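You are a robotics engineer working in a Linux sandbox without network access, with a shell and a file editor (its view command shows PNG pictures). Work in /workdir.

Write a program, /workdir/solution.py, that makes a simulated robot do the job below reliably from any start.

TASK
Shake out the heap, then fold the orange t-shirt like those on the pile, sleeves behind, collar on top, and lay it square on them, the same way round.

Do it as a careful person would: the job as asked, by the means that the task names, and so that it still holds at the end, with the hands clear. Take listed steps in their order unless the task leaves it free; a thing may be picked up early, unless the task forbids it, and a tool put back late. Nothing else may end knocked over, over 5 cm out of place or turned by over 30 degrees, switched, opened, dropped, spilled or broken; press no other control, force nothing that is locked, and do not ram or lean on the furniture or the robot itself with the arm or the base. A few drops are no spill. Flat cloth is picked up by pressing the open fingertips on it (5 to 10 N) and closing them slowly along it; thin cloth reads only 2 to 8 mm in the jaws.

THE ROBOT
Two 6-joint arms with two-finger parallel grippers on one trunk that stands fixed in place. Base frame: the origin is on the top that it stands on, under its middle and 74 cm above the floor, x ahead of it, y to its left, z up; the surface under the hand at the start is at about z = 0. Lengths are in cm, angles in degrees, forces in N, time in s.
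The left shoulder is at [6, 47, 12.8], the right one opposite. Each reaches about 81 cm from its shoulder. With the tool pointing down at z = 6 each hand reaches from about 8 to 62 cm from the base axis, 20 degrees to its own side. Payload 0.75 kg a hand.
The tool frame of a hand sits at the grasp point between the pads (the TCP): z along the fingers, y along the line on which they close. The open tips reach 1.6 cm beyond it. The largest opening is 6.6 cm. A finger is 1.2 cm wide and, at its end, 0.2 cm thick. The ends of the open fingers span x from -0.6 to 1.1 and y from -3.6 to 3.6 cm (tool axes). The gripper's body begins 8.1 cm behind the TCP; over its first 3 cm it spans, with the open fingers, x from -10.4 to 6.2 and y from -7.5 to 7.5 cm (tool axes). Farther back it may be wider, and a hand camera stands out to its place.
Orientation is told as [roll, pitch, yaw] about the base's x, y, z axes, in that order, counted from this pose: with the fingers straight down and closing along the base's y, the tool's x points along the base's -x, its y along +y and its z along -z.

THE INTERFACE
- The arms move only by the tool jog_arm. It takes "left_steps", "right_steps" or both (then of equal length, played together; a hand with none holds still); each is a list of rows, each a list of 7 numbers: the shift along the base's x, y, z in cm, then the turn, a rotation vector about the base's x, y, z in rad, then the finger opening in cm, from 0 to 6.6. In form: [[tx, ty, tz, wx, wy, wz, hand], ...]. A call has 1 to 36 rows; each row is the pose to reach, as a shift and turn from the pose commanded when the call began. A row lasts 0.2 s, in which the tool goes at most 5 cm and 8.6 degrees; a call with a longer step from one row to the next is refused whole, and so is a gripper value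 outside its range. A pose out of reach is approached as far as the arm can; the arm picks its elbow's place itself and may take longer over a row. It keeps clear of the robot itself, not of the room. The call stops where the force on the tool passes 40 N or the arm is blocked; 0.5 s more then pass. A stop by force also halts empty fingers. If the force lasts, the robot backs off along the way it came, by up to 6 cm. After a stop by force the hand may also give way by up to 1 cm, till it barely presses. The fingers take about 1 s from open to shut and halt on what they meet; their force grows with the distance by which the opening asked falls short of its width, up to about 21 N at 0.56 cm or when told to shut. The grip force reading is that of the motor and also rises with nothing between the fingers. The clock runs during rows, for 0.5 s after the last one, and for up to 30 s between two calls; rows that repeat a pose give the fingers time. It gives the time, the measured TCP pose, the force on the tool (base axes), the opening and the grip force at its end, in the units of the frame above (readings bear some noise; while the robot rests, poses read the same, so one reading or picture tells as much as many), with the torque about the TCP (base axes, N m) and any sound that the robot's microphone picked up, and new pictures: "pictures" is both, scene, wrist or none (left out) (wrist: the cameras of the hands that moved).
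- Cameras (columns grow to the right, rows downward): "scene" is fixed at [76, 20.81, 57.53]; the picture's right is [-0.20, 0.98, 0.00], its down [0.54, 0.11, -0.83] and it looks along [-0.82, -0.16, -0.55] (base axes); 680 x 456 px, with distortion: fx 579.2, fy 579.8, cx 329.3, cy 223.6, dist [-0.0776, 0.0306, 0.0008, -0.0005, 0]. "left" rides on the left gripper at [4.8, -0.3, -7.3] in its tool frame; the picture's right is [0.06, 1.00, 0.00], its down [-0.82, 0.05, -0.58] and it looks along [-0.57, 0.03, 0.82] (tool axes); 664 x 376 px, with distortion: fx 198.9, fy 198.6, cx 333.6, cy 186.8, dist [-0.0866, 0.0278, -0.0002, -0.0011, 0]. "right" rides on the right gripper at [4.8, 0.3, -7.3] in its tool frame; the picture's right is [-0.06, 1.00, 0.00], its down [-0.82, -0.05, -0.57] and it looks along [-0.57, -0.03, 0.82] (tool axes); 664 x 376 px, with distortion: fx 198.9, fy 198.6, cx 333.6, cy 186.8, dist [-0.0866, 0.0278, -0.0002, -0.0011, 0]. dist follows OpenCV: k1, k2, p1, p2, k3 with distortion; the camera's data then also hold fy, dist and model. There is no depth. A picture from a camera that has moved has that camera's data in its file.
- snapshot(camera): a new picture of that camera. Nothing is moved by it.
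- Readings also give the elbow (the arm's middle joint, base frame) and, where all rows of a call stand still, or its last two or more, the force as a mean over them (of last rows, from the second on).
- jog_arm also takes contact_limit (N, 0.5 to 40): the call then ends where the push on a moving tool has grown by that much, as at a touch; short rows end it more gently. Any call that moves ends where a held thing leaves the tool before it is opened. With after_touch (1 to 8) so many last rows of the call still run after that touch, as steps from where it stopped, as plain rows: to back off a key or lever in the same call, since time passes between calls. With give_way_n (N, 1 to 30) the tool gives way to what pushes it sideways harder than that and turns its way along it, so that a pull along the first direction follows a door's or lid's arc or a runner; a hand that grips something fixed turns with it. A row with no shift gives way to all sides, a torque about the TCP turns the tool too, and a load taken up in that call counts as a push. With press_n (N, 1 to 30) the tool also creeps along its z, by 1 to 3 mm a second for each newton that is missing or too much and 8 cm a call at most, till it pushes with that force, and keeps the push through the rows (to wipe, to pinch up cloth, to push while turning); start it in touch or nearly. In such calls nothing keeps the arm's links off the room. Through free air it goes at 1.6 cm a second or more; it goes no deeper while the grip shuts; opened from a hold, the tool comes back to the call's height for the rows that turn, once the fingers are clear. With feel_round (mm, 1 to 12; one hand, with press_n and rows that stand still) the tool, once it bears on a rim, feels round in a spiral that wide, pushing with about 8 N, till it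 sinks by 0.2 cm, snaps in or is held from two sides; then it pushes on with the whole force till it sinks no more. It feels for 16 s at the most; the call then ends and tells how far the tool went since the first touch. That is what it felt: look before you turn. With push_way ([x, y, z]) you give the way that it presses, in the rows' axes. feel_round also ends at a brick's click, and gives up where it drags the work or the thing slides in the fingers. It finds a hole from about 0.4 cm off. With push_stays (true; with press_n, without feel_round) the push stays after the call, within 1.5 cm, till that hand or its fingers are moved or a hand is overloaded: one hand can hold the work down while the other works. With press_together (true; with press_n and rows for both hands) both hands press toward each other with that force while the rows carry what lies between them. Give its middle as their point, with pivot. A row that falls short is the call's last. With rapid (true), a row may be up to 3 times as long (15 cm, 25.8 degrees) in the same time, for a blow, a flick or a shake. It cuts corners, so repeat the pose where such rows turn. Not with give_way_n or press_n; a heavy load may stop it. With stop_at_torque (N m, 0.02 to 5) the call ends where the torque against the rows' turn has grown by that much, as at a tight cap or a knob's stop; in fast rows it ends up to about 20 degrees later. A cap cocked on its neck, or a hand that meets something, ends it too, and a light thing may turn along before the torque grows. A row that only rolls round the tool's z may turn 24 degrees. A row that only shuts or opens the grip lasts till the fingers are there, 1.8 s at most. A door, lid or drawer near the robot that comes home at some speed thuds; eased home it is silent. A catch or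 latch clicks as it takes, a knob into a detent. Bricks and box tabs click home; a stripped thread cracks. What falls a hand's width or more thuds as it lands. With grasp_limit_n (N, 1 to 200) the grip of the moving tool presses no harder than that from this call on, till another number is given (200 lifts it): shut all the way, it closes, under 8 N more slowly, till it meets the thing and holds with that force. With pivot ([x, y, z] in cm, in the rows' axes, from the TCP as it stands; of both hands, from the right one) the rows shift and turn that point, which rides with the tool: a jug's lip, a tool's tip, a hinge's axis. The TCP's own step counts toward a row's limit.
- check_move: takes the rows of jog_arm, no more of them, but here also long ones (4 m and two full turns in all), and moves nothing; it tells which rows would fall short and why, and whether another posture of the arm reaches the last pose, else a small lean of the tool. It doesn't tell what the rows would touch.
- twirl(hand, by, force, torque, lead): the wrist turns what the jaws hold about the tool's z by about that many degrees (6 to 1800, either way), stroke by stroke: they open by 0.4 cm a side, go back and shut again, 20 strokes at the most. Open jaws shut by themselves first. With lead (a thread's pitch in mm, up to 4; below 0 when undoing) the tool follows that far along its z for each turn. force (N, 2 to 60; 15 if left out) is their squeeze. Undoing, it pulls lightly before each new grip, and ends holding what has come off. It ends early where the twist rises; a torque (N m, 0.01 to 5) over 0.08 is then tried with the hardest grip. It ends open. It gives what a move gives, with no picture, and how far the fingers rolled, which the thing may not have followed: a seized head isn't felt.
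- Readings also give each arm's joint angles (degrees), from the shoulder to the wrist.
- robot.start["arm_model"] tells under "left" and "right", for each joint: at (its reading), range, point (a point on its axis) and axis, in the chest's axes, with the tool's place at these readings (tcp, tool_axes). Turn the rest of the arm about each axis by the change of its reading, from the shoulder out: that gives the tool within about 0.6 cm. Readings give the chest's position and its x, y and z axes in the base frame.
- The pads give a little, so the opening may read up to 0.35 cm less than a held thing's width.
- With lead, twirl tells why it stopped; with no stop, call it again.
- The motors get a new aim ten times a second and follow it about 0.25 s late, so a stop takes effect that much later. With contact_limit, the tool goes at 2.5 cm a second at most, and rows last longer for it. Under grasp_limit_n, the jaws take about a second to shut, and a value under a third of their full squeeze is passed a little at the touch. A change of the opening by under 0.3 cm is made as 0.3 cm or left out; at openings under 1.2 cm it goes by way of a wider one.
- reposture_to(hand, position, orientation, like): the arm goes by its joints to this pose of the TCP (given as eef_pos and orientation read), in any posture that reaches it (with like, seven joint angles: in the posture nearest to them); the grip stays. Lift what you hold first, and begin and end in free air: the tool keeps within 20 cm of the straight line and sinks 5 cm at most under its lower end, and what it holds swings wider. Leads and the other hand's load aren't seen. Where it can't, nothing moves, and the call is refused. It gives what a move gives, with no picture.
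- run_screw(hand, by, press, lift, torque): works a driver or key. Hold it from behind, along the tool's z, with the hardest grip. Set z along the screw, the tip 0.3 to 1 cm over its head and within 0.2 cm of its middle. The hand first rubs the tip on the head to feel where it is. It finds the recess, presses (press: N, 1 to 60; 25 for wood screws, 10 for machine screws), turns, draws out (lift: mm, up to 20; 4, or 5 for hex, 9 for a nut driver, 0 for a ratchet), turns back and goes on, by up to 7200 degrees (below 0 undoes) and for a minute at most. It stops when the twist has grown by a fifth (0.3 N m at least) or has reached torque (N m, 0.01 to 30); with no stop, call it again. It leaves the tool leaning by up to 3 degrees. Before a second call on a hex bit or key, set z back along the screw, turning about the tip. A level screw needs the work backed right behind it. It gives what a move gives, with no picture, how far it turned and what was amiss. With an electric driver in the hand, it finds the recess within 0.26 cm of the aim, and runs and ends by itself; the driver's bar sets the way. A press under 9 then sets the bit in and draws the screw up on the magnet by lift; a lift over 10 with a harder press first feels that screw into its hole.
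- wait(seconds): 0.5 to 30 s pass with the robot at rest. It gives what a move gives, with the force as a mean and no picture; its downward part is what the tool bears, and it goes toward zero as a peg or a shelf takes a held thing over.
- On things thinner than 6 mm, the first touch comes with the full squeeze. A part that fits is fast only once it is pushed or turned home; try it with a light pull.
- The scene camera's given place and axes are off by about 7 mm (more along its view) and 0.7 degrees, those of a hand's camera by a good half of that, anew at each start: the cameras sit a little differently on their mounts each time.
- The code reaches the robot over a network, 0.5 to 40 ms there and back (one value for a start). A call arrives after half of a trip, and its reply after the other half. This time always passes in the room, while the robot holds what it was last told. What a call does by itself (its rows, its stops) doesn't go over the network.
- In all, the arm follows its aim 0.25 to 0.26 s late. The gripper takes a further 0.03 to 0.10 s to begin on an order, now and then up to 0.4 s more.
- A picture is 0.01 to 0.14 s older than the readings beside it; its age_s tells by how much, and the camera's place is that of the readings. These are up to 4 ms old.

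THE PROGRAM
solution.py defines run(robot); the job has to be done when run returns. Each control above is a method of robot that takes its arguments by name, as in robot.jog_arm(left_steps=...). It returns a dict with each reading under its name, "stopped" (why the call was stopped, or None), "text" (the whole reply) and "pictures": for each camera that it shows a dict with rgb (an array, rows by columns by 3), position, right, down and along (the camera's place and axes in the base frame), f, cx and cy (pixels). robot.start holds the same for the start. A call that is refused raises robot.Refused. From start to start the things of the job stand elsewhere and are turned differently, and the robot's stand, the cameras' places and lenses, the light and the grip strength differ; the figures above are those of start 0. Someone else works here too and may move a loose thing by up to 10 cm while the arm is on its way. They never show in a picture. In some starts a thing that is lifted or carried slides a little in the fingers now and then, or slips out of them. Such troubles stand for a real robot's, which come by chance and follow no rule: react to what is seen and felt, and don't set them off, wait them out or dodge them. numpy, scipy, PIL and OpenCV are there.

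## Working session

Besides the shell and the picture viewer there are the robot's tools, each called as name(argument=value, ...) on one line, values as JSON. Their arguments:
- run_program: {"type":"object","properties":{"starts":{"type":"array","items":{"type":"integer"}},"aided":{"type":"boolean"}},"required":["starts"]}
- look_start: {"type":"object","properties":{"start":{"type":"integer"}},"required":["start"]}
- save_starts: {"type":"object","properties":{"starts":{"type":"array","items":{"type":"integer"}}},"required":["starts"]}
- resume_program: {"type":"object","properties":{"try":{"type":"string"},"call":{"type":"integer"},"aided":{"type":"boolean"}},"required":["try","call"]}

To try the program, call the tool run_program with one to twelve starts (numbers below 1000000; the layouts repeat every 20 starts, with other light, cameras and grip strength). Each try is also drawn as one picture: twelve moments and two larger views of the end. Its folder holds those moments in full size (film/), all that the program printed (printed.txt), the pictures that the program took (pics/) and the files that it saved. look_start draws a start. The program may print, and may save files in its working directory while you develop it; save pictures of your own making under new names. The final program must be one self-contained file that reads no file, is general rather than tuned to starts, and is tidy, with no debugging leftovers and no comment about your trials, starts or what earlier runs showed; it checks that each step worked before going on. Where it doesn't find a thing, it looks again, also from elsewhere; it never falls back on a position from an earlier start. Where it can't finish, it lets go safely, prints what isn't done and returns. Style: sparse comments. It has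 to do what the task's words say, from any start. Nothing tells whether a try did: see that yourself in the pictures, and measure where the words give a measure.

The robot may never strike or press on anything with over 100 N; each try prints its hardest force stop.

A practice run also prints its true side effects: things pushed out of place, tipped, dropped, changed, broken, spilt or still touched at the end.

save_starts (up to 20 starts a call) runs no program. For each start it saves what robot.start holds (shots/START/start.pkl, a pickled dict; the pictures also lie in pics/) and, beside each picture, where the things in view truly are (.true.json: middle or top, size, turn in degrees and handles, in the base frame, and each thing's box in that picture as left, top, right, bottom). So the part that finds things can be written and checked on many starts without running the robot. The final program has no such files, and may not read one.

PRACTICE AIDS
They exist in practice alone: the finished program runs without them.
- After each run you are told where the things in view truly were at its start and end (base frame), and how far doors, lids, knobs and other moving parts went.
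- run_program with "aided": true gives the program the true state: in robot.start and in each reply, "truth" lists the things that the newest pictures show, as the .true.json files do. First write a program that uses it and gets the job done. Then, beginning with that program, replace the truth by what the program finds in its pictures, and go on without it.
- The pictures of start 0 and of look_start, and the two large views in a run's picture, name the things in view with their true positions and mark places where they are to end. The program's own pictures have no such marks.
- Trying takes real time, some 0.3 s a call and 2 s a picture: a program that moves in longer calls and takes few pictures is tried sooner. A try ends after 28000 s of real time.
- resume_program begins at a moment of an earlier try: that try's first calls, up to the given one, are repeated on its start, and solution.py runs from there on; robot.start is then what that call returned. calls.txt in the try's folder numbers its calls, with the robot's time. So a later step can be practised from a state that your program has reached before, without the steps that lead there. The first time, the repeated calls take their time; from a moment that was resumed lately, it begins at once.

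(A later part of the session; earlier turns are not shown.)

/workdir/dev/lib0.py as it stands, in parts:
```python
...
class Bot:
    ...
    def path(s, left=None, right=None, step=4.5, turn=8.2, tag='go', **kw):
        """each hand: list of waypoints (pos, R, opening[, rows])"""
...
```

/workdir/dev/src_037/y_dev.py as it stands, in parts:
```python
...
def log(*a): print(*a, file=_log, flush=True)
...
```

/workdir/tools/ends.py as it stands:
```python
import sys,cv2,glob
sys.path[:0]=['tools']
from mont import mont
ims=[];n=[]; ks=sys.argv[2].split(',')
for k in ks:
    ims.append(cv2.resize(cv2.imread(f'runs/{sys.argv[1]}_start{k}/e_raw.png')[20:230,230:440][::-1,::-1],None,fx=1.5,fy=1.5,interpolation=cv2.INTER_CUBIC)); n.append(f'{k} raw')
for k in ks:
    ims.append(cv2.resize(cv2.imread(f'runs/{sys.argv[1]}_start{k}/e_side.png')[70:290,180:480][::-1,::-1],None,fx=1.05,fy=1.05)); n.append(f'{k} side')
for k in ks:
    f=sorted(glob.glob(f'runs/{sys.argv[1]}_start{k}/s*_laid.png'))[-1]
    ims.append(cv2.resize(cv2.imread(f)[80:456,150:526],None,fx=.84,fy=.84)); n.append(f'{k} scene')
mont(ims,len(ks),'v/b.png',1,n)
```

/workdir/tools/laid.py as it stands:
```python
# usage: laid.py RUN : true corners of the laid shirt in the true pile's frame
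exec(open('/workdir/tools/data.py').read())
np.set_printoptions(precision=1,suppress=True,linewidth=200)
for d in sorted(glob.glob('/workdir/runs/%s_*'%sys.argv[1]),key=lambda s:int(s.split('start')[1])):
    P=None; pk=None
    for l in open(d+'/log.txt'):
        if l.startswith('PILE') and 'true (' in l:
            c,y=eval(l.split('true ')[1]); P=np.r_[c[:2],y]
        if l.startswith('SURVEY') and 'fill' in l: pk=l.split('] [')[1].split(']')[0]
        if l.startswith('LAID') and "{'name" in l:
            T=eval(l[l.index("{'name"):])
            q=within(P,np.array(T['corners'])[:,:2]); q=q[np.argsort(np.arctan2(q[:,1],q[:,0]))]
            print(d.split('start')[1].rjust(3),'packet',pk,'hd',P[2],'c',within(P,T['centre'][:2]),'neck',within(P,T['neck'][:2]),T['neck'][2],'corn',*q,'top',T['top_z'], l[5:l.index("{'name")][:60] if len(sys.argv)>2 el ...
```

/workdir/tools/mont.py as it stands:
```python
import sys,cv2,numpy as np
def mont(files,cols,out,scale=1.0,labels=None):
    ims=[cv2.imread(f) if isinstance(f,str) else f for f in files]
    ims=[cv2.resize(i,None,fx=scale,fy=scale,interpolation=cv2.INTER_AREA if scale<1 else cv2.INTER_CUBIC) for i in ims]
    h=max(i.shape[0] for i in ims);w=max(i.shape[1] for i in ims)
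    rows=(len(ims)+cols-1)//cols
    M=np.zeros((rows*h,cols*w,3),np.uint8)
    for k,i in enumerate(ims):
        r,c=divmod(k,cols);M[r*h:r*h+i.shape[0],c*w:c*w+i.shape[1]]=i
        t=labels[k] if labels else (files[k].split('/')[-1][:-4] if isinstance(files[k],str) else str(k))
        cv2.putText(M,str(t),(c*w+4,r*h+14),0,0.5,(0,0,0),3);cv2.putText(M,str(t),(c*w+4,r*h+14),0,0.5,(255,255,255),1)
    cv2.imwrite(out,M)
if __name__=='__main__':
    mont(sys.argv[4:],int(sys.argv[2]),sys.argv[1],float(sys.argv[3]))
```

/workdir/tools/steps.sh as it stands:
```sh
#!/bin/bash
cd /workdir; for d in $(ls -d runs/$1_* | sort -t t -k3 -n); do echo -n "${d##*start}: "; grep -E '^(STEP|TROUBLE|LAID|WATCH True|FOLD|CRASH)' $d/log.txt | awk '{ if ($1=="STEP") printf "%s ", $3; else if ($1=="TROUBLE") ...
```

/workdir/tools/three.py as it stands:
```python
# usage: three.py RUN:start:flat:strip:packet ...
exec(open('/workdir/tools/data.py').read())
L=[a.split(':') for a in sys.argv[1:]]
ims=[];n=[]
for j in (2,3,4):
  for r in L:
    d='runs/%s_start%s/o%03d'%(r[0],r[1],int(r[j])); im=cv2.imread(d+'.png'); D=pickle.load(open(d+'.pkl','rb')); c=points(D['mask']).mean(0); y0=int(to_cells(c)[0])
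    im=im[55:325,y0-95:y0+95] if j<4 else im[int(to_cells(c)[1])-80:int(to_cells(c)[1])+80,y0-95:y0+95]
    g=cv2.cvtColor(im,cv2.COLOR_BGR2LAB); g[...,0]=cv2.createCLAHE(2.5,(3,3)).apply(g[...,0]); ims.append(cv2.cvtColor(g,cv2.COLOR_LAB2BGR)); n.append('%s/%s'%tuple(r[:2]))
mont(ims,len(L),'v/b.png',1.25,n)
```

```bash
cd /workdir && tools/steps.sh 037; python3 tools/laid.py 037 v; python3 tools/ends.py 037 11,14,18,19,23,36
```

```text
5: tip far sleeves hem ffff LAID <Slip('the jaws catch no cloth')> tip far <Trouble('could not be spread out flat')> <Trouble('is not in view')> <Trouble('is not in view')> <Trouble('is not in view')> 
10: tip far sleeves hem ffff LAID <Slip('the jaws catch no cloth')> <Trouble('a pose is out of reach')> tip far <Trouble('could not be spread out flat')> 
11: tip far sleeves hem ffff LAID 
14: tip far tip far tip far sleeves hem fffff LAID 
15: tip far hem ffff LAID  LAID <Slip('the jaws catch no cloth')> tip far tip <Trouble('could not be spread out flat')> 
17: tip far hem ffff LAID <Slip('the jaws catch no cloth')> tip far sleeves  WATCH hem <Trouble('could not be spread out flat')> 
18: tip far sleeves  WATCH hem ffff<Trouble('is not folded neatly')> tip far far far sleeves hem ffff LAID 
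19: tip far far hem fffff LAID 
23: tip far sleeves  WATCH hem hem ffff LAID 
24: tip far sleeves hem fffffffffff<Trouble('the sides do not stay folded')> tip far far hem <Trouble('could not be spread out flat')> 
33: tip far hem ffff LAID  LAID <Slip('the jaws catch no cloth')> tip far <Trouble('could not be spread out flat')> 
36: tip far far far far sleeves  WATCH hem ffff LAID 
  5 packet 22.4 18.  hd -7.0 c [-2.4 -0.4] neck [10.   2.1] 4.3 corn [-10.  -11.4] [10.1 -8.6] [8.6 9.8] [-12.2   7.5] top 8.2 (array([-0.8, -1.6]), np.float64(2.0), array([30.6, 13.7, -0
 10 packet 23.  19.5 hd -11.0 c [-4.7 -0.1] neck [8.8 0.2] 4.3 corn [-14.7  -6.9] [ 7.3 -7.6] [9.1 8.1] [-11.8   9.2] top 8.3 (array([-3.4,  0. ]), np.float64(3.4), array([ 29.6,  13.2, 
 11 packet 22.7 19.2 hd -9.0 c [-3.1  0.8] neck [8.8 0.1] 4.3 corn [-12.3  -7.7] [ 8.3 -7.9] [7.8 9.9] [-11.2   9.9] top 8.0 (array([-0.8,  0.8]), np.float64(1.0), array([28.6, 13.9, -7
 14 packet 22.  19.9 hd -9.0 c [-2.5  0.9] neck [9.3 3. ] 4.3 corn [-11.9  -8.7] [ 9.5 -6.5] [8.6 9.7] [-11.9   9.1] top 7.9 (array([-0.9,  0.1]), np.float64(1.6), array([28.6, 12.6, -2
 15 packet 24.5 19.4 hd -7.0 c [-2.   0.6] neck [11.6  1. ] 4.3 corn [-12.2  -8.7] [11.4 -6.8] [10.6  9.9] [-12.3   9.1] top 7.4 (array([-0.4, -0.7]), np.float64(2.0), array([31.7, 13.5, -6
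 15 packet 24.5 19.4 hd -7.0 c [ 3.2 -5.4] neck [13.9 -7.8] 3.8 corn [-10.9  -5.6] [  9.  -13.7] [16.7 -2.8] [-1.1  1. ] top 9.5 (array([ 3.7, -3.2]), np.float64(3.7), array([34.2, 11.9, -7
 17 packet 23.7 20.1 hd -8.0 c [-3.2 -0. ] neck [9.5 0.8] 4.3 corn [-12.1  -9.7] [ 9.5 -8.1] [ 7.6 10.7] [-13.6   7.5] top 10.1 (array([-2.1,  0.6]), np.float64(2.1), array([30.8, 16.4, -1
 18 packet 22.6 18.1 hd -8.0 c [-3.5 -0.5] neck [9.4 0.8] 4.3 corn [-11.2  -9.1] [ 8.5 -9.1] [6.4 8.9] [-13.    6.1] top 8.7 (array([-1.4, -0.3]), np.float64(1.4), array([29.7, 11.4, -3
 19 packet 22.  19.4 hd -8.0 c [-1.9 -0.2] neck [10.   0.4] 4.3 corn [-10.8 -10.1] [ 9.3 -9.6] [ 8.6 10.1] [-11.6   8.5] top 7.7 (array([-0.3, -0.1]), np.float64(1.4), array([30.7, 15.9, -6
 23 packet 23.6 17.9 hd -9.0 c [-2.7  0.2] neck [9.9 1.6] 4.3 corn [-11.6  -9.1] [10.5 -7.4] [9.  9.2] [-11.9   9.2] top 8.1 (array([-1.3,  0.2]), np.float64(1.3), array([ 29.6,  14.4, 
 33 packet 22.7 21.1 hd -7.0 c [-1.9 -0.6] neck [11.  1.] 4.3 corn [-10.8 -12.7] [ 9.1 -9.8] [10.5  8.8] [-10.3  10.2] top 7.5 (array([ 0.8, -1.3]), np.float64(2.3), array([30. , 17.1, -7
 33 packet 22.7 21.1 hd -7.0 c [-1.6  2.1] neck [10.1  3.8] 4.3 corn [-11.3  -9.8] [ 7.7 -8.8] [ 8.7 13.1] [-10.4  12.6] top 6.9 (array([-0.5,  3.5]), np.float64(3.7), array([29.9, 19.7, -9
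 36 packet 22.4 19.7 hd -13.0 c [-3.1 -1. ] neck [ 9.7 -1. ] 4.4 corn [-12.1 -10.3] [ 8.8 -8.7] [7.8 9.4] [-11.    8.4] top 8.1 (array([-1.1, -1.5]), np.float64(1.5), array([ 30.6,  13.1, 
```

View /workdir/v/b.png

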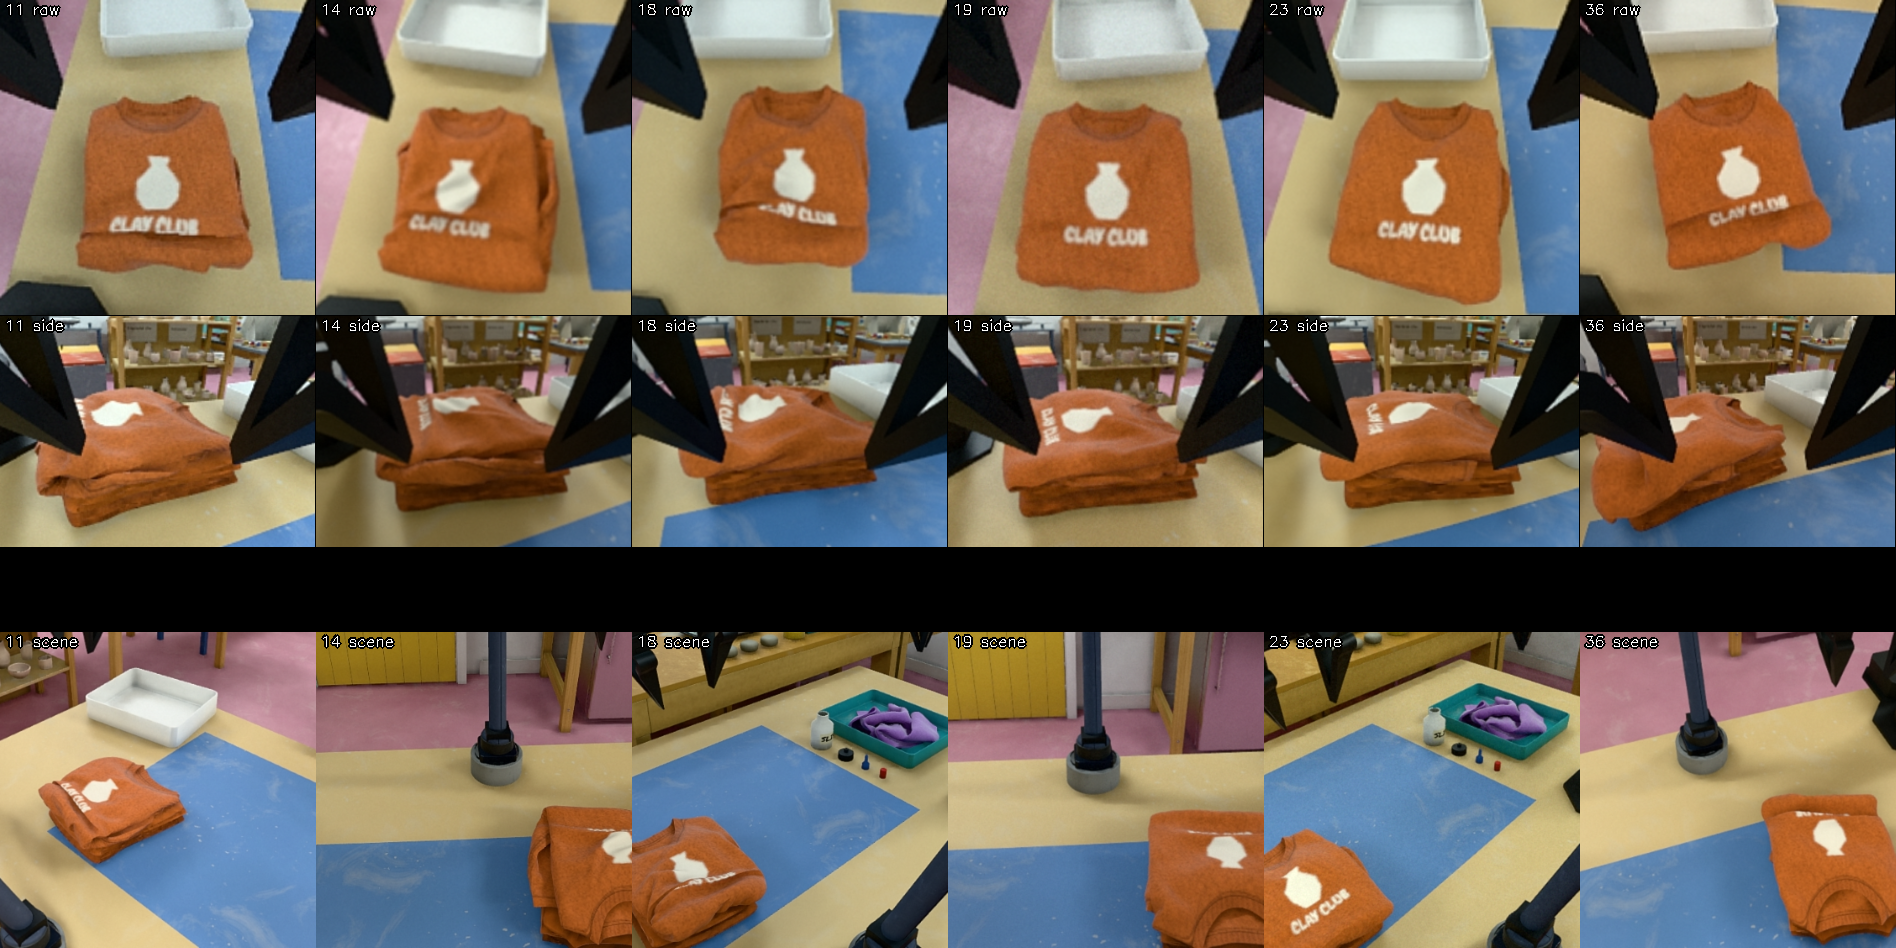

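```bash
cd /workdir && grep -E '^END' runs/037_start11/log.txt; grep -E '^PLACES' runs/037_start11/log.txt; awk '/^#9[4-9] |^#1[0-2][0-9] |^PILE|^SURVEY/' runs/037_start11/log.txt | tail -42 | cut -c1-190; ls runs/037_start11/film; tail -12 runs/037_start11/printed.txt
```

```text
END {'name': 'orange t-shirt', 'centre': [27.2, 35.4, 5.8], 'corners': [[39.5, 27.8, 4.8], [37.2, 45.5, 4.1], [18.1, 43.6, 5.8], [18.9, 25.8, 5.1]], 'top_z': 8.0, 'own_corners': [[34.1, 43.3, 4.4], [34.9, 29.0, 4.3], [26.7, 36.8, 6.0], [31.3, 41.2, 6.7]], 'lies_open': 0.27, 'neck': [39.2, 35.8, 4.3]}
PLACES [42.3 -7.5  0.4 48.  55.1] [ 1.1  0.6  0.1 -1.1  0.9  1.2] [ 0.6 -0.4  0.1 -1.3 -1.4  0.4] Block(pose=array([30.3, 35.6,  5.3]), length=22.35281753540039, width=18.561599731445312, height=np.float64(3.512525237305458))
#94 [look] t=267.5 r=1442 n=7 l [40.6  9.7 24.4] [-4 -6  1] F[-6  7 -4] w6.58 | r [ 45.5 -18.3  23.4] [1 2 0] F[-7 -6 -4] w6.58
SURVEY o094 area 385 up 0 [ 30.1 -10.9   0.8] [22.7 19.2] fill 0.89 (0.28, 5.5)
#95 [stack] t=270.2 r=1444 n=8 r [ 27.8 -39.7  28.4] [ 2  2 20] F[4 1 2] w6.58
#96 [look] t=272.3 r=1447 n=8 l [23.7 35.  37.9] [-1 -6  0] F[ 3 -1  5] w6.58
PILE [30.2 35.6  5.7] [22.4 18.6  3.5] true ([30.9, 35.6, 3.1], 5.0)
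#97 [push_pile] t=275.8 r=1450 n=14 l [30.8 49.8  3.7] [  1  -8 -85] F[1 1 2] w6.58 | r [ 27.6 -40.   28. ] [ 2  2 20] F[3 2 2] w6.58
#98 [push_pile] t=279.3 r=1455 n=15 l [32.6 34.4  2.6] [  1  -9 -91] F[-4  3  1] w6.58
#99 [push_pile] t=280.9 r=1456 n=5 l [32.7 36.6 17.6] [  0  -8 -91] F[ 0  0 -3] w6.58
#100 [look] t=283.8 r=1460 n=12 l [24.2 24.1 37.8] [ 0 -1  1] F[-3  4 -6] w6.58
PILE [30.2 24.9 -4.1] [22.4 18.6  3.5] true ([30.5, 24.5, 3.1], -4.0)
#101 [push_pile] t=287.4 r=1463 n=15 l [32.1 38.2  3.9] [  1  -9 -93] F[0 0 2] w6.58 | r [ 27.5 -40.   28. ] [ 2  2 20] F[1 0 2] w6.58
#102 [push_pile] t=291.0 r=1468 n=15 l [31.8 22.8  2.7] [  1  -9 -95] F[-4  3  1] w6.58
#103 [push_pile] t=292.5 r=1470 n=5 l [32.1 25.1 17.5] [  0  -8 -95] F[ 0  0 -3] w6.58
#104 [look] t=295.6 r=1474 n=13 l [23.4 12.4 38.2] [-4 -2  1] F[-3  8 -7] w6.58
PILE [29.7 13.3 -8.4] [22.4 18.6  3.5] true ([30.0, 13.3, 3.1], -9.0)
#105 [set_down] t=299.8 r=1480 n=17 l [38.1 -3.5  4.1] [  0 -30 -91] F[ 1 -1  2] w4.03 | r [ 38.4 -18.7   3.5] [  3 -31  88] F[1 0 3] w4.18
#106 [pinch] t=305.6 r=1532 n=8 l [38.3 -4.6  2.5] [  0 -31 -91] F[-6  6  8] w1.86 | r [ 38.4 -18.1   2.6] [  3 -32  88] F[-2 -3  8] w1.16
#107 [pinch] t=307.0 r=1545 n=2 l [37.9 -4.1  3. ] [ -1 -29 -90] F[ 0  1 -3] w1.19 | r [ 38.  -18.4   4.1] [  4 -30  87] F[ 1  1 -4] w0.82
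#108 [lay_on_pile] t=309.7 r=1566 n=11 l [28.9 -4.2 31.5] [  2 -36 -86] F[ 0  3 -4] w0.98 | r [ 29.6 -18.4  30.4] [  2 -35  86] F[ 0  0 -3] w0.82
#109 [lay_on_pile] t=312.7 r=1587 n=12 l [45.1 18.1 31.6] [  1 -41 -94] F[-8  3 -5] w0.98 | r [42.9  2.6 29.6] [  1 -49  77] F[-6 -7 -4] w0.8
#110 [lay_on_pile] t=313.8 r=1594 n=2 l [45.4 17.8 28.3] [  1 -40 -95] F[2 0 2] w0.98 | r [43.6  2.5 27.6] [  2 -46  76] F[-7 -7 -4] w0.8
#111 [lay_on_pile] t=314.6 r=1599 n=1 l [45.  17.9 25.4] [  0 -39 -94] F[ 9 -3  2] w0.98 | r [42.6  2.8 25.4] [  3 -41  77] F[-6 -6 -4] w0.8
#112 [lay_on_pile] t=315.6 r=1605 n=2 l [43.4 18.2 22.2] [  1 -39 -95] F[ 8 -4  1] w0.98 | r [41.5  3.2 20.1] [  3 -38  76] F[8 9 2] w0.8
#113 [lay_on_pile] t=317.1 r=1617 n=5 l [34.5 19.4 17.9] [  2 -35 -96] F[ 6 -2  0] w0.98 | r [32.3  4.  16.8] [  2 -34  77] F[5 8 0] w0.8
#114 [lay_on_pile] t=318.6 r=1631 n=5 l [25.8 21.2 11.2] [  2 -30 -96] F[ 4 -3  0] w0.98 | r [23.7  5.2 11.3] [  0 -30  77] F[0 2 2] w0.8
#115 [lay_on_pile] t=319.7 r=1646 n=3 l [22.  21.5  7.7] [  2 -30 -96] F[ 4 -4  2] w1.03 | r [20.1  5.9  7.1] [  1 -28  76] F[0 1 2] w0.82
#116 [lay_on_pile] t=320.4 r=1658 n=1 l [21.5 21.6  7.1] [  2 -31 -95] F[ 6 -2 10] w1.12 | r [19.6  6.   6.3] [  4 -27  76] F[ 0 -6  7] w0.86
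#117 [let_go] t=323.5 r=1700 n=7 l [20.7 24.4 17.7] [  0 -30 -95] F[ 0 -1 -3] w2.96 | r [18.1  3.7 16. ] [  4 -24  76] F[ 0  2 -3] w2.98
#118 [misfit] t=326.4 r=1703 n=12 l [20.7 24.4 17.9] [  0 -30 -95] F[ 1 -1 -3] w2.96 | r [ 27.7 -39.6  29.4] [ 1  0 20] F[ 0  0 -3] w2.98
#119 [look] t=329.7 r=1708 n=13 l [22.8 12.8 37.7] [-5 -2  0] F[-4  6 -7] w6.6
#121 [look] t=330.7 r=1713 n=1 l [21.7 13.3 37. ] [-6 -1  1] F[ 4 -6  7] w6.6
PILE [28.7 13.9 -8.3] [21.6 19.7  5.5] true ([30.0, 13.3, 3.1], -9.0)
#122 [push_pile] t=334.6 r=1718 n=16 l [27.4 -0.8  4.2] [  0   8 -96] F[ 0 -1  3] w6.6 | r [ 27.6 -40.   28.2] [ 1  2 20] F[4 1 3] w2.98
#123 [push_pile] t=337.8 r=1756 n=13 l [31.2 12.9  2.3] [  1   9 -88] F[ 4 -7 -2] w6.6
#124 [push_pile] t=339.3 r=1762 n=5 l [31.5 10.6 17.9] [  1  10 -88] F[ 0  0 -4] w6.6
#125 [look] t=342.4 r=1766 n=12 l [23.  23.9 38.3] [ 0 -3  0] F[-1  0 -4] w6.6
PILE [29.3 24.1  3.7] [21.6 19.7  5.5] true ([30.6, 23.8, 3.1], 3.0)
#126 [push_pile] t=346.1 r=1770 n=15 l [30.2  9.7  4.2] [  0   8 -86] F[2 0 2] w6.6 | r [ 27.6 -40.   28. ] [ 1  2 20] F[1 0 1] w2.98
#127 [push_pile] t=349.2 r=1799 n=13 l [30.9 23.9  2.6] [  1   9 -85] F[ 5 -5 -2] w6.6
#128 [push_pile] t=350.8 r=1806 n=5 l [31.3 21.7 17.7] [  1  10 -84] F[ 0  0 -2] w6.6
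#129 [look] t=353.7 r=1809 n=12 l [23.2 35.2 38.1] [ 2 -7  0] F[ 0  0 -4] w6.6
PILE [28.8 35.3  6.4] [21.6 19.7  5.5] true ([30.4, 34.7, 3.1], 7.0)
00_0s.png
01_21s.png
02_39s.png
03_70s.png
04_88s.png
05_117s.png
06_141s.png
07_178s.png
08_213s.png
09_267s.png
10_317s.png
11_360s.png
```

```bash
cd /workdir && python3 tools/three.py $(python3 - <<'E'
import re
for run,ks in (('037',[11,14,18,19,23,36,17,33]),):
  for k in ks:
    L=[l for l in open(f'/workdir/runs/{run}_start{k}/log.txt') if l.startswith(('SURVEY','FOLD','LAID','STEP'))]
    j=[i for i,l in enumerate(L) if l.startswith('LAID')][0]
    f=[i for i,l in enumerate(L[:j]) if l.startswith('FOLD')]
    s=max(i for i,l in enumerate(L[:j]) if l.startswith('STEP'))
    g=lambda i:L[i].split()[1][1:]
    print(f'{run}:{k}:{g(s+1)}:{g(f[-1]+1)}:{g(f[-1]+2)}')
E
)
```

```text
(no output)
```

View /workdir/v/b.png

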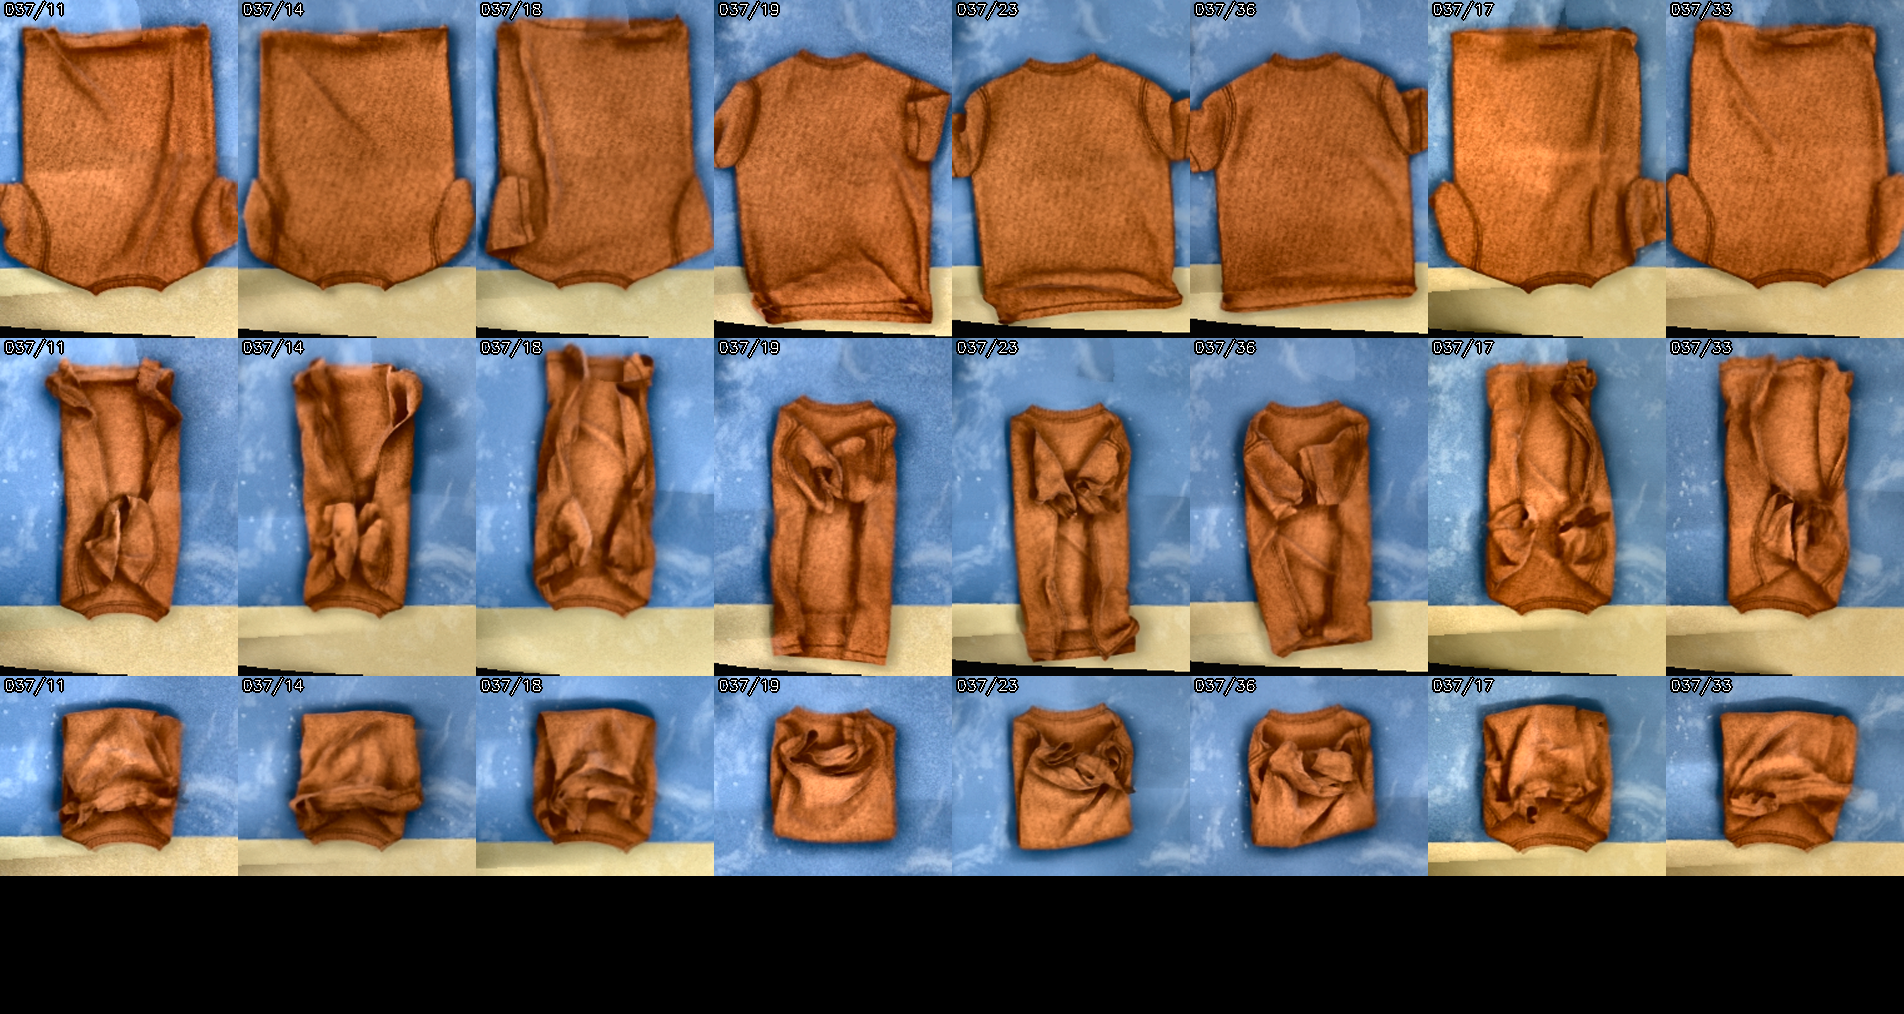

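```bash
cd /workdir && python3 tools/pinches.py '036 037' | cut -c1-130
```

```text
519 60
z before [0.4 0.7 0.9 1.2 1.4 2.3 6.8]
z after [-0.6 -0.3  0.1  0.5  0.8  1.4  5.2]
F [ 4.  6.  7.  7.  8. 10. 11.]
dt [ 3.3  3.7  4.3  4.9  5.8  9.7 12.5]
tilt [-2.  -1.8 -1.1 -0.1  1.   1.5  1.9]
036_start12 87 r 1 z 1.3 -> -0.1 F 8 w 0.00 dt 8.3 [ 15.  -23.1] tilt 1
036_start12 112 r 2 z 1.4 -> 0.4 F 4 w 0.00 dt 3.6 [  9.8 -17.2] tilt 1
036_start4 83 l 2 z 1.8 -> 1.7 F 8 w 0.00 dt 9.8 [58.3  4.3] tilt -0
036_start4 83 r 2 z 1.3 -> 1.3 F 7 w 0.00 dt 9.8 [58.3 -9.2] tilt 1
036_start4 87 l 2 z 2.2 -> 1.9 F 11 w 0.00 dt 9.5 [57.4  1.6] tilt 1
036_start4 87 r 2 z 1.8 -> 1.2 F 12 w 0.00 dt 9.5 [57.3 -8.9] tilt -1
036_start8 152 l 1 z 2.3 -> 0.1 F 3 w 0.00 dt 3.5 [16.6  3.1] tilt -2
037_start10 127 l 2 z 6.5 -> 4.4 F 2 w 0.00 dt 3.9 [19.8 23.3] tilt -1
037_start10 127 r 2 z 6.9 -> 4.5 F 1 w 0.00 dt 3.9 [16.5 10.3] tilt 1
037_start10 131 l 2 z 7.1 -> 4.1 F 3 w 0.00 dt 3.9 [20.2 22.6] tilt -1
037_start10 131 r 2 z 8.5 -> 5.6 F 1 w 0.00 dt 3.9 [16.6 11.4] tilt -1
037_start10 135 l 2 z 7.0 -> 5.0 F 3 w 0.00 dt 3.9 [21.8 22.6] tilt -1
037_start10 135 r 2 z 8.3 -> 6.0 F 0 w 0.00 dt 3.9 [18.1 10.3] tilt -1
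037_start10 139 l 2 z 6.4 -> 4.0 F 2 w 0.00 dt 3.5 [22.  22.5] tilt -1
037_start10 139 r 2 z 7.9 -> 5.3 F 1 w 0.00 dt 3.5 [18. 10.] tilt -0
037_start15 127 l 2 z 6.9 -> 5.3 F 2 w 0.00 dt 3.3 [25.1 18.7] tilt -1
037_start15 127 r 2 z 6.2 -> 4.2 F 1 w 0.00 dt 3.3 [23.3  4.8] tilt 1
037_start15 131 l 2 z 6.6 -> 3.8 F 7 w 0.00 dt 3.5 [24.8 18.3] tilt -1
037_start15 131 r 2 z 8.2 -> 5.4 F 1 w 0.00 dt 3.5 [23.7  5.8] tilt -1
037_start15 135 l 2 z 7.2 -> 5.3 F 2 w 0.00 dt 3.7 [26.7 17.9] tilt -2
037_start15 135 r 2 z 8.1 -> 5.6 F 1 w 0.00 dt 3.7 [24.8  5.5] tilt -1
037_start15 139 l 2 z 6.9 -> 4.3 F 2 w 0.00 dt 3.5 [26.4 18.2] tilt -1
037_start15 139 r 2 z 7.8 -> 5.0 F 1 w 0.00 dt 3.5 [25.3  5.5] tilt 0
037_start17 110 l 2 z 6.5 -> 5.3 F 2 w 0.00 dt 3.7 [19.4 24.2] tilt -1
037_start17 110 r 2 z 6.3 -> 3.3 F 1 w 0.00 dt 3.7 [18.8 10.3] tilt 0
037_start17 114 l 2 z 5.9 -> 0.8 F 3 w 0.00 dt 8.1 [19.8 22.6] tilt 0
037_start17 114 r 2 z 7.9 -> 0.8 F 4 w 0.00 dt 8.1 [18.2 13.8] tilt 0
037_start17 118 l 2 z 6.7 -> 3.3 F 4 w 0.00 dt 8.5 [21.5 22.9] tilt 1
037_start17 118 r 2 z 8.1 -> 1.7 F 4 w 0.00 dt 8.5 [19.9 12.7] tilt -1
037_start17 122 l 2 z 6.8 -> 5.2 F 4 w 0.00 dt 3.9 [21.5 23.6] tilt 1
037_start17 122 r 2 z 7.9 -> 4.1 F 1 w 0.00 dt 3.9 [20.7 10.9] tilt -1
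037_start23 92 r 1 z 1.3 -> 0.1 F 6 w 0.00 dt 3.7 [ 36.3 -19.2] tilt 1
037_start24 65 l 1 z 0.9 -> -0.7 F 8 w 0.00 dt 8.7 [50.3 10.1] tilt -1
037_start24 69 l 1 z 2.5 -> 0.1 F 1 w 0.00 dt 3.6 [50.7  9.6] tilt -1
037_start24 75 l 1 z 1.5 -> -0.7 F 3 w 0.00 dt 3.6 [50.1 10.6] tilt -1
037_start24 79 l 1 z 2.9 -> 0.4 F 1 w 0.00 dt 3.3 [50.8  9.9] tilt -1
037_start24 85 l 1 z 1.0 -> -1.0 F 7 w 0.00 dt 8.1 [49.9 10.8] tilt -1
037_start24 89 l 1 z 2.9 -> 0.0 F 2 w 0.00 dt 3.7 [50.6 10.1] tilt -1
037_start24 95 l 1 z 0.7 -> -1.0 F 6 w 0.00 dt 9.0 [49.8 11.2] tilt -1
037_start24 99 l 1 z 2.9 -> -0.3 F 2 w 0.00 dt 3.5 [50.5 10.4] tilt -1
037_start24 105 l 1 z 1.1 -> -0.9 F 6 w 0.00 dt 8.3 [49.7 11.5] tilt -1
037_start24 109 l 1 z 2.7 -> 0.2 F 2 w 0.00 dt 3.5 [50.4 10.9] tilt -1
037_start24 115 l 1 z 1.1 -> -0.9 F 7 w 0.00 dt 4.3 [49.4 11.7] tilt -1
037_start24 119 l 1 z 2.1 -> -0.3 F 2 w 0.00 dt 3.6 [50.1 10.8] tilt -1
037_start24 125 l 1 z 1.0 -> -0.9 F 6 w 0.00 dt 3.6 [49.3 12.1] tilt -1
037_start24 129 l 1 z 2.9 -> -0.3 F 2 w 0.00 dt 3.5 [50.3 11.6] tilt -1
037_start24 135 l 1 z 1.2 -> -0.8 F 5 w 0.05 dt 3.9 [49.5 12.1] tilt -1
037_start24 139 l 1 z 2.6 -> 0.1 F 1 w 0.00 dt 3.6 [50.6 11.5] tilt -1
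037_start33 132 l 2 z 6.6 -> 3.2 F 5 w 0.00 dt 3.9 [20.7 29.5] tilt -1
037_start33 137 l 2 z 6.7 -> 3.9 F 7 w 0.00 dt 6.4 [21.1 29.7] tilt 1
037_start33 141 l 2 z 6.8 -> 4.5 F 6 w 0.00 dt 6.3 [22.9 29.7] tilt 1
037_start33 145 l 2 z 6.5 -> 3.9 F 9 w 0.00 dt 9.7 [22.9 30. ] tilt 1
037_start36 102 r 1 z 1.4 -> 0.0 F 4 w 0.00 dt 3.6 [ 16.6 -20.2] tilt 1
037_start5 127 r 2 z 6.8 -> 1.8 F 4 w 0.00 dt 8.9 [19.5  9.2] tilt 0
037_start5 131 l 2 z 7.1 -> 4.4 F 4 w 0.00 dt 3.8 [20.  18.7] tilt -1
037_start5 131 r 2 z 8.5 -> 5.0 F 1 w 0.01 dt 3.8 [20.5  8.4] tilt 0
037_start5 135 l 2 z 6.9 -> 4.1 F 7 w 0.00 dt 13.7 [21.1 18.6] tilt -1
037_start5 135 r 2 z 8.5 -> 5.0 F 8 w 0.00 dt 13.7 [22.3  9.5] tilt -1
037_start5 139 l 2 z 7.0 -> 2.7 F 11 w 0.00 dt 9.8 [20.6 17.9] tilt -1
037_start5 139 r 2 z 8.5 -> 5.0 F 11 w 0.06 dt 9.8 [22.4  9.6] tilt -1
```

```bash
cd /workdir && grep -n -A12 -m1 '^FOLD' runs/037_start24/log.txt | cut -c1-200; grep -h '^      >' runs/037_*/log.txt | sed -E 's/[0-9.-]+/N/g' | cut -c1-170 | sort | uniq -c | sort -rn | head -12
```

```text
70:FOLD [  1. -16.   9.   1.]
71-#57 [set_down] t=168.7 r=1006 n=13 l [27.4 33.5 29.2] [  1   1 -19] F[ 4 -2  2] w6.6 | r [ 50.6 -18.3   2.9] [-4 -1  3] F[0 0 2] w3.96
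72-#58 [pinch] t=172.9 r=1027 n=8 r [ 50.6 -18.    1.7] [-3 -2  3] F[1 2 7] w0.32
73-#59 [pinch] t=173.8 r=1033 n=2 r [ 50.1 -18.5   2.6] [-5  1  3] F[ 1  1 -3] w0.3
74-#60 [carry_over] t=176.5 r=1051 n=10 r [50.9 -8.5  5.6] [ 2 -3  2] F[1 1 1] w0.3
75-#61 [let_go] t=179.0 r=1065 n=7 r [51.1 -5.7 15.1] [ 16 -11   0] F[7 6 0] w3.01
76-#62 [look] t=181.3 r=1075 n=9 l [24.5 12.  32.8] [ 0 -2  1] F[-3  7 -6] w6.6 | r [ 18.2 -17.2  33. ] [-2 -5  2] F[ 1  2 -2] w6.6
77-#63 [look] t=183.3 r=1079 n=7 l [40.3 11.2 25.1] [ 0 -6  2] F[-7  7 -4] w6.6 | r [ 45.8 -17.9  24.2] [ 1 -2  0] F[-8 -5 -4] w6.6
78-SURVEY o063 area 1106 up 0 [36.3 -3.6  5.4] [41.2 38.3] fill 0.70 (0.77, 5.4)
79-FOLD [ -1. -16.   9.   1.]
80-#64 [set_down] t=186.4 r=1083 n=11 l [49.3 10.2  3.6] [ 2 -9  0] F[ 1 -2  3] w3.96 | r [ 27.9 -40.1  28.6] [-3  1 22] F[3 2 2] w6.6
81-#65 [pinch] t=195.1 r=1125 n=8 l [49.7 10.1  1.9] [  1 -10   0] F[-2  2  8] w0.0
82-#66 [pinch] t=196.1 r=1133 n=2 l [49.2 10.6  2.6] [ 3 -8  0] F[-1  1 -3] w0.0
      5       > stopped in row N (right hand): the held thing left the tool; the commanded pose is now the measured one
      5       > left hand out of reach, approached as far as the arm can: row N (row N: the arm would meet the other arm; short by N cm and N degrees)
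      4       > stopped in row N (left hand): the force on the tool passed its limit at N N (the readings are from after the stop) (hand on the other arm); the commanded pose is 
      1       > the right wrist leant on something, up to N N
      1       > stopped in row N (right hand): the arm was blocked (hand on the other arm); the commanded pose is now the measured one
      1       > stopped in row N (left hand): the held thing left the tool; the commanded pose is now the measured one
```

```bash
cd /workdir && for k in 5 10 11 14 15 17 18 33 36 19 23; do echo -n "$k: "; grep -B1 -m1 -A0 'let_go' <(awk '/lay_on_pile/{f=1} f' runs/037_start$k/log.txt) | head -1 | cut -c30-170; done; for k in 0 1 2 7 3 12 13 16; do echo -n "036/$k: "; grep -B1 -m1 -A0 'let_go' <(awk '/lay_on_pile/{f=1} f' runs/036_start$k/log.txt) | head -1 | cut -c30-170; done
python3 - <<'E'
import cv2,sys
sys.path[:0]=['tools']
from mont import mont
ims=[];n=[]
for k in (11,14,18,36,19):
    im=cv2.imread(f'runs/037_start{k}/e_side.png')[110:270,220:460][::-1,::-1]
    ims.append(cv2.resize(im,None,fx=2.6,fy=2.6,interpolation=cv2.INTER_CUBIC)); n.append(str(k))
im=cv2.imread('runs/037_start11/film/10_317s.png'); print(im.shape); ims.append(cv2.resize(im,(624,416))); n.append('film')
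mont(ims,3,'v/b.png',1,n)
E
```

```text
5: 1855 n=1 l [23.6 22.1  7.8] [ -2 -35 -86] F[ 6 -2  6] w0.73 | r [20.7  8.6  7.6] [ -1 -32  82] F[2 1 3] w0.45
10: 1645 n=2 l [23.4 22.2  6.5] [   2  -28 -100] F[3 0 6] w1.05 | r [20.1  6.5  5.7] [ -1 -27  81] F[-2 -6  5] w0.63
11: 1658 n=1 l [21.5 21.6  7.1] [  2 -31 -95] F[ 6 -2 10] w1.12 | r [19.6  6.   6.3] [  4 -27  76] F[ 0 -6  7] w0.86
14: 2558 n=1 l [21.3 21.2  6.6] [  4 -30 -99] F[ 7 -1 11] w0.71 | r [19.4  5.3  6.8] [  3 -30  73] F[2 1 3] w0.86
15: 1460 n=1 l [22.7 22.3  7. ] [ -1 -32 -92] F[ 4 -1  6] w0.62 | r [20.1  7.7  7.6] [  1 -31  78] F[-2 -6  1] w0.67
17: 1419 n=2 l [22.4 24.8  6.5] [  2 -30 -97] F[ 3 -2  4] w0.46 | r [20.9  8.   6.4] [  0 -29  76] F[ 0 -2  2] w0.65
18: 3189 n=2 l [22.2 19.4  6.9] [  0 -32 -92] F[ 4 -1  4] w0.6 | r [20.4  4.5  6.2] [  0 -29  75] F[1 0 7] w1.09
33: 1463 n=2 l [21.4 27.4  6.7] [   5  -30 -102] F[ 5  3 10] w0.61 | r [19.1 10.4  7.6] [  6 -32  78] F[0 0 7] w0.59
36: 2611 n=1 l [23.8 22.9  6.4] [  0 -30 -96] F[ 6 -2  4] w0.82 | r [19.7  6.8  5.4] [ -1 -24  85] F[ 1 -2  4] w0.69
19: 1823 n=1 l [22.5 24.7  6.8] [  1 -30 -97] F[ 6 -2  4] w0.74 | r [20.9  8.7  7.1] [  3 -29  73] F[ 1 -2  3] w0.64
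23: 2012 n=2 l [20.8 21.9  7.1] [ -2 -31 -91] F[ 4  1 10] w0.81 | r [18.4  8.8  7.2] [  8 -30  75] F[1 0 4] w0.68
036/0: 2085 n=19 l [23.3 27.5  6.8] [  0 -30 -91] F[ 6 -3  6] w0.8 | r [23.5 12.1  7. ] [ -2 -31  84] F[5 9 3] w0.88
036/1: 1732 n=18 l [24.6 29.7  7.5] [  0 -33 -99] F[ 6 -2  3] w0.76 | r [20.1 15.9  7.1] [ 12 -28  70] F[-1 -8  2] w1.03
036/2: 2095 n=18 l [25.  25.6  7.3] [ -4 -33 -92] F[ 5 -2  2] w0.73 | r [22.  10.1  7.1] [  1 -29  72] F[1 2 3] w0.82
036/7: 2801 n=18 l [19.9 24.8  7.7] [  0 -32 -91] F[ 6 -3  2] w0.72 | r [20.9  8.7  6.8] [ -1 -30  84] F[5 8 3] w0.89
036/3: 3348 n=20 l [22.6 25.   7. ] [ -1 -31 -89] F[ 7 -1  7] w0.86 | r [21.4 10.3  6.9] [  1 -30  77] F[ 2 -2  4] w0.75
036/12: 036/13: 036/16: (400, 640, 3)
```

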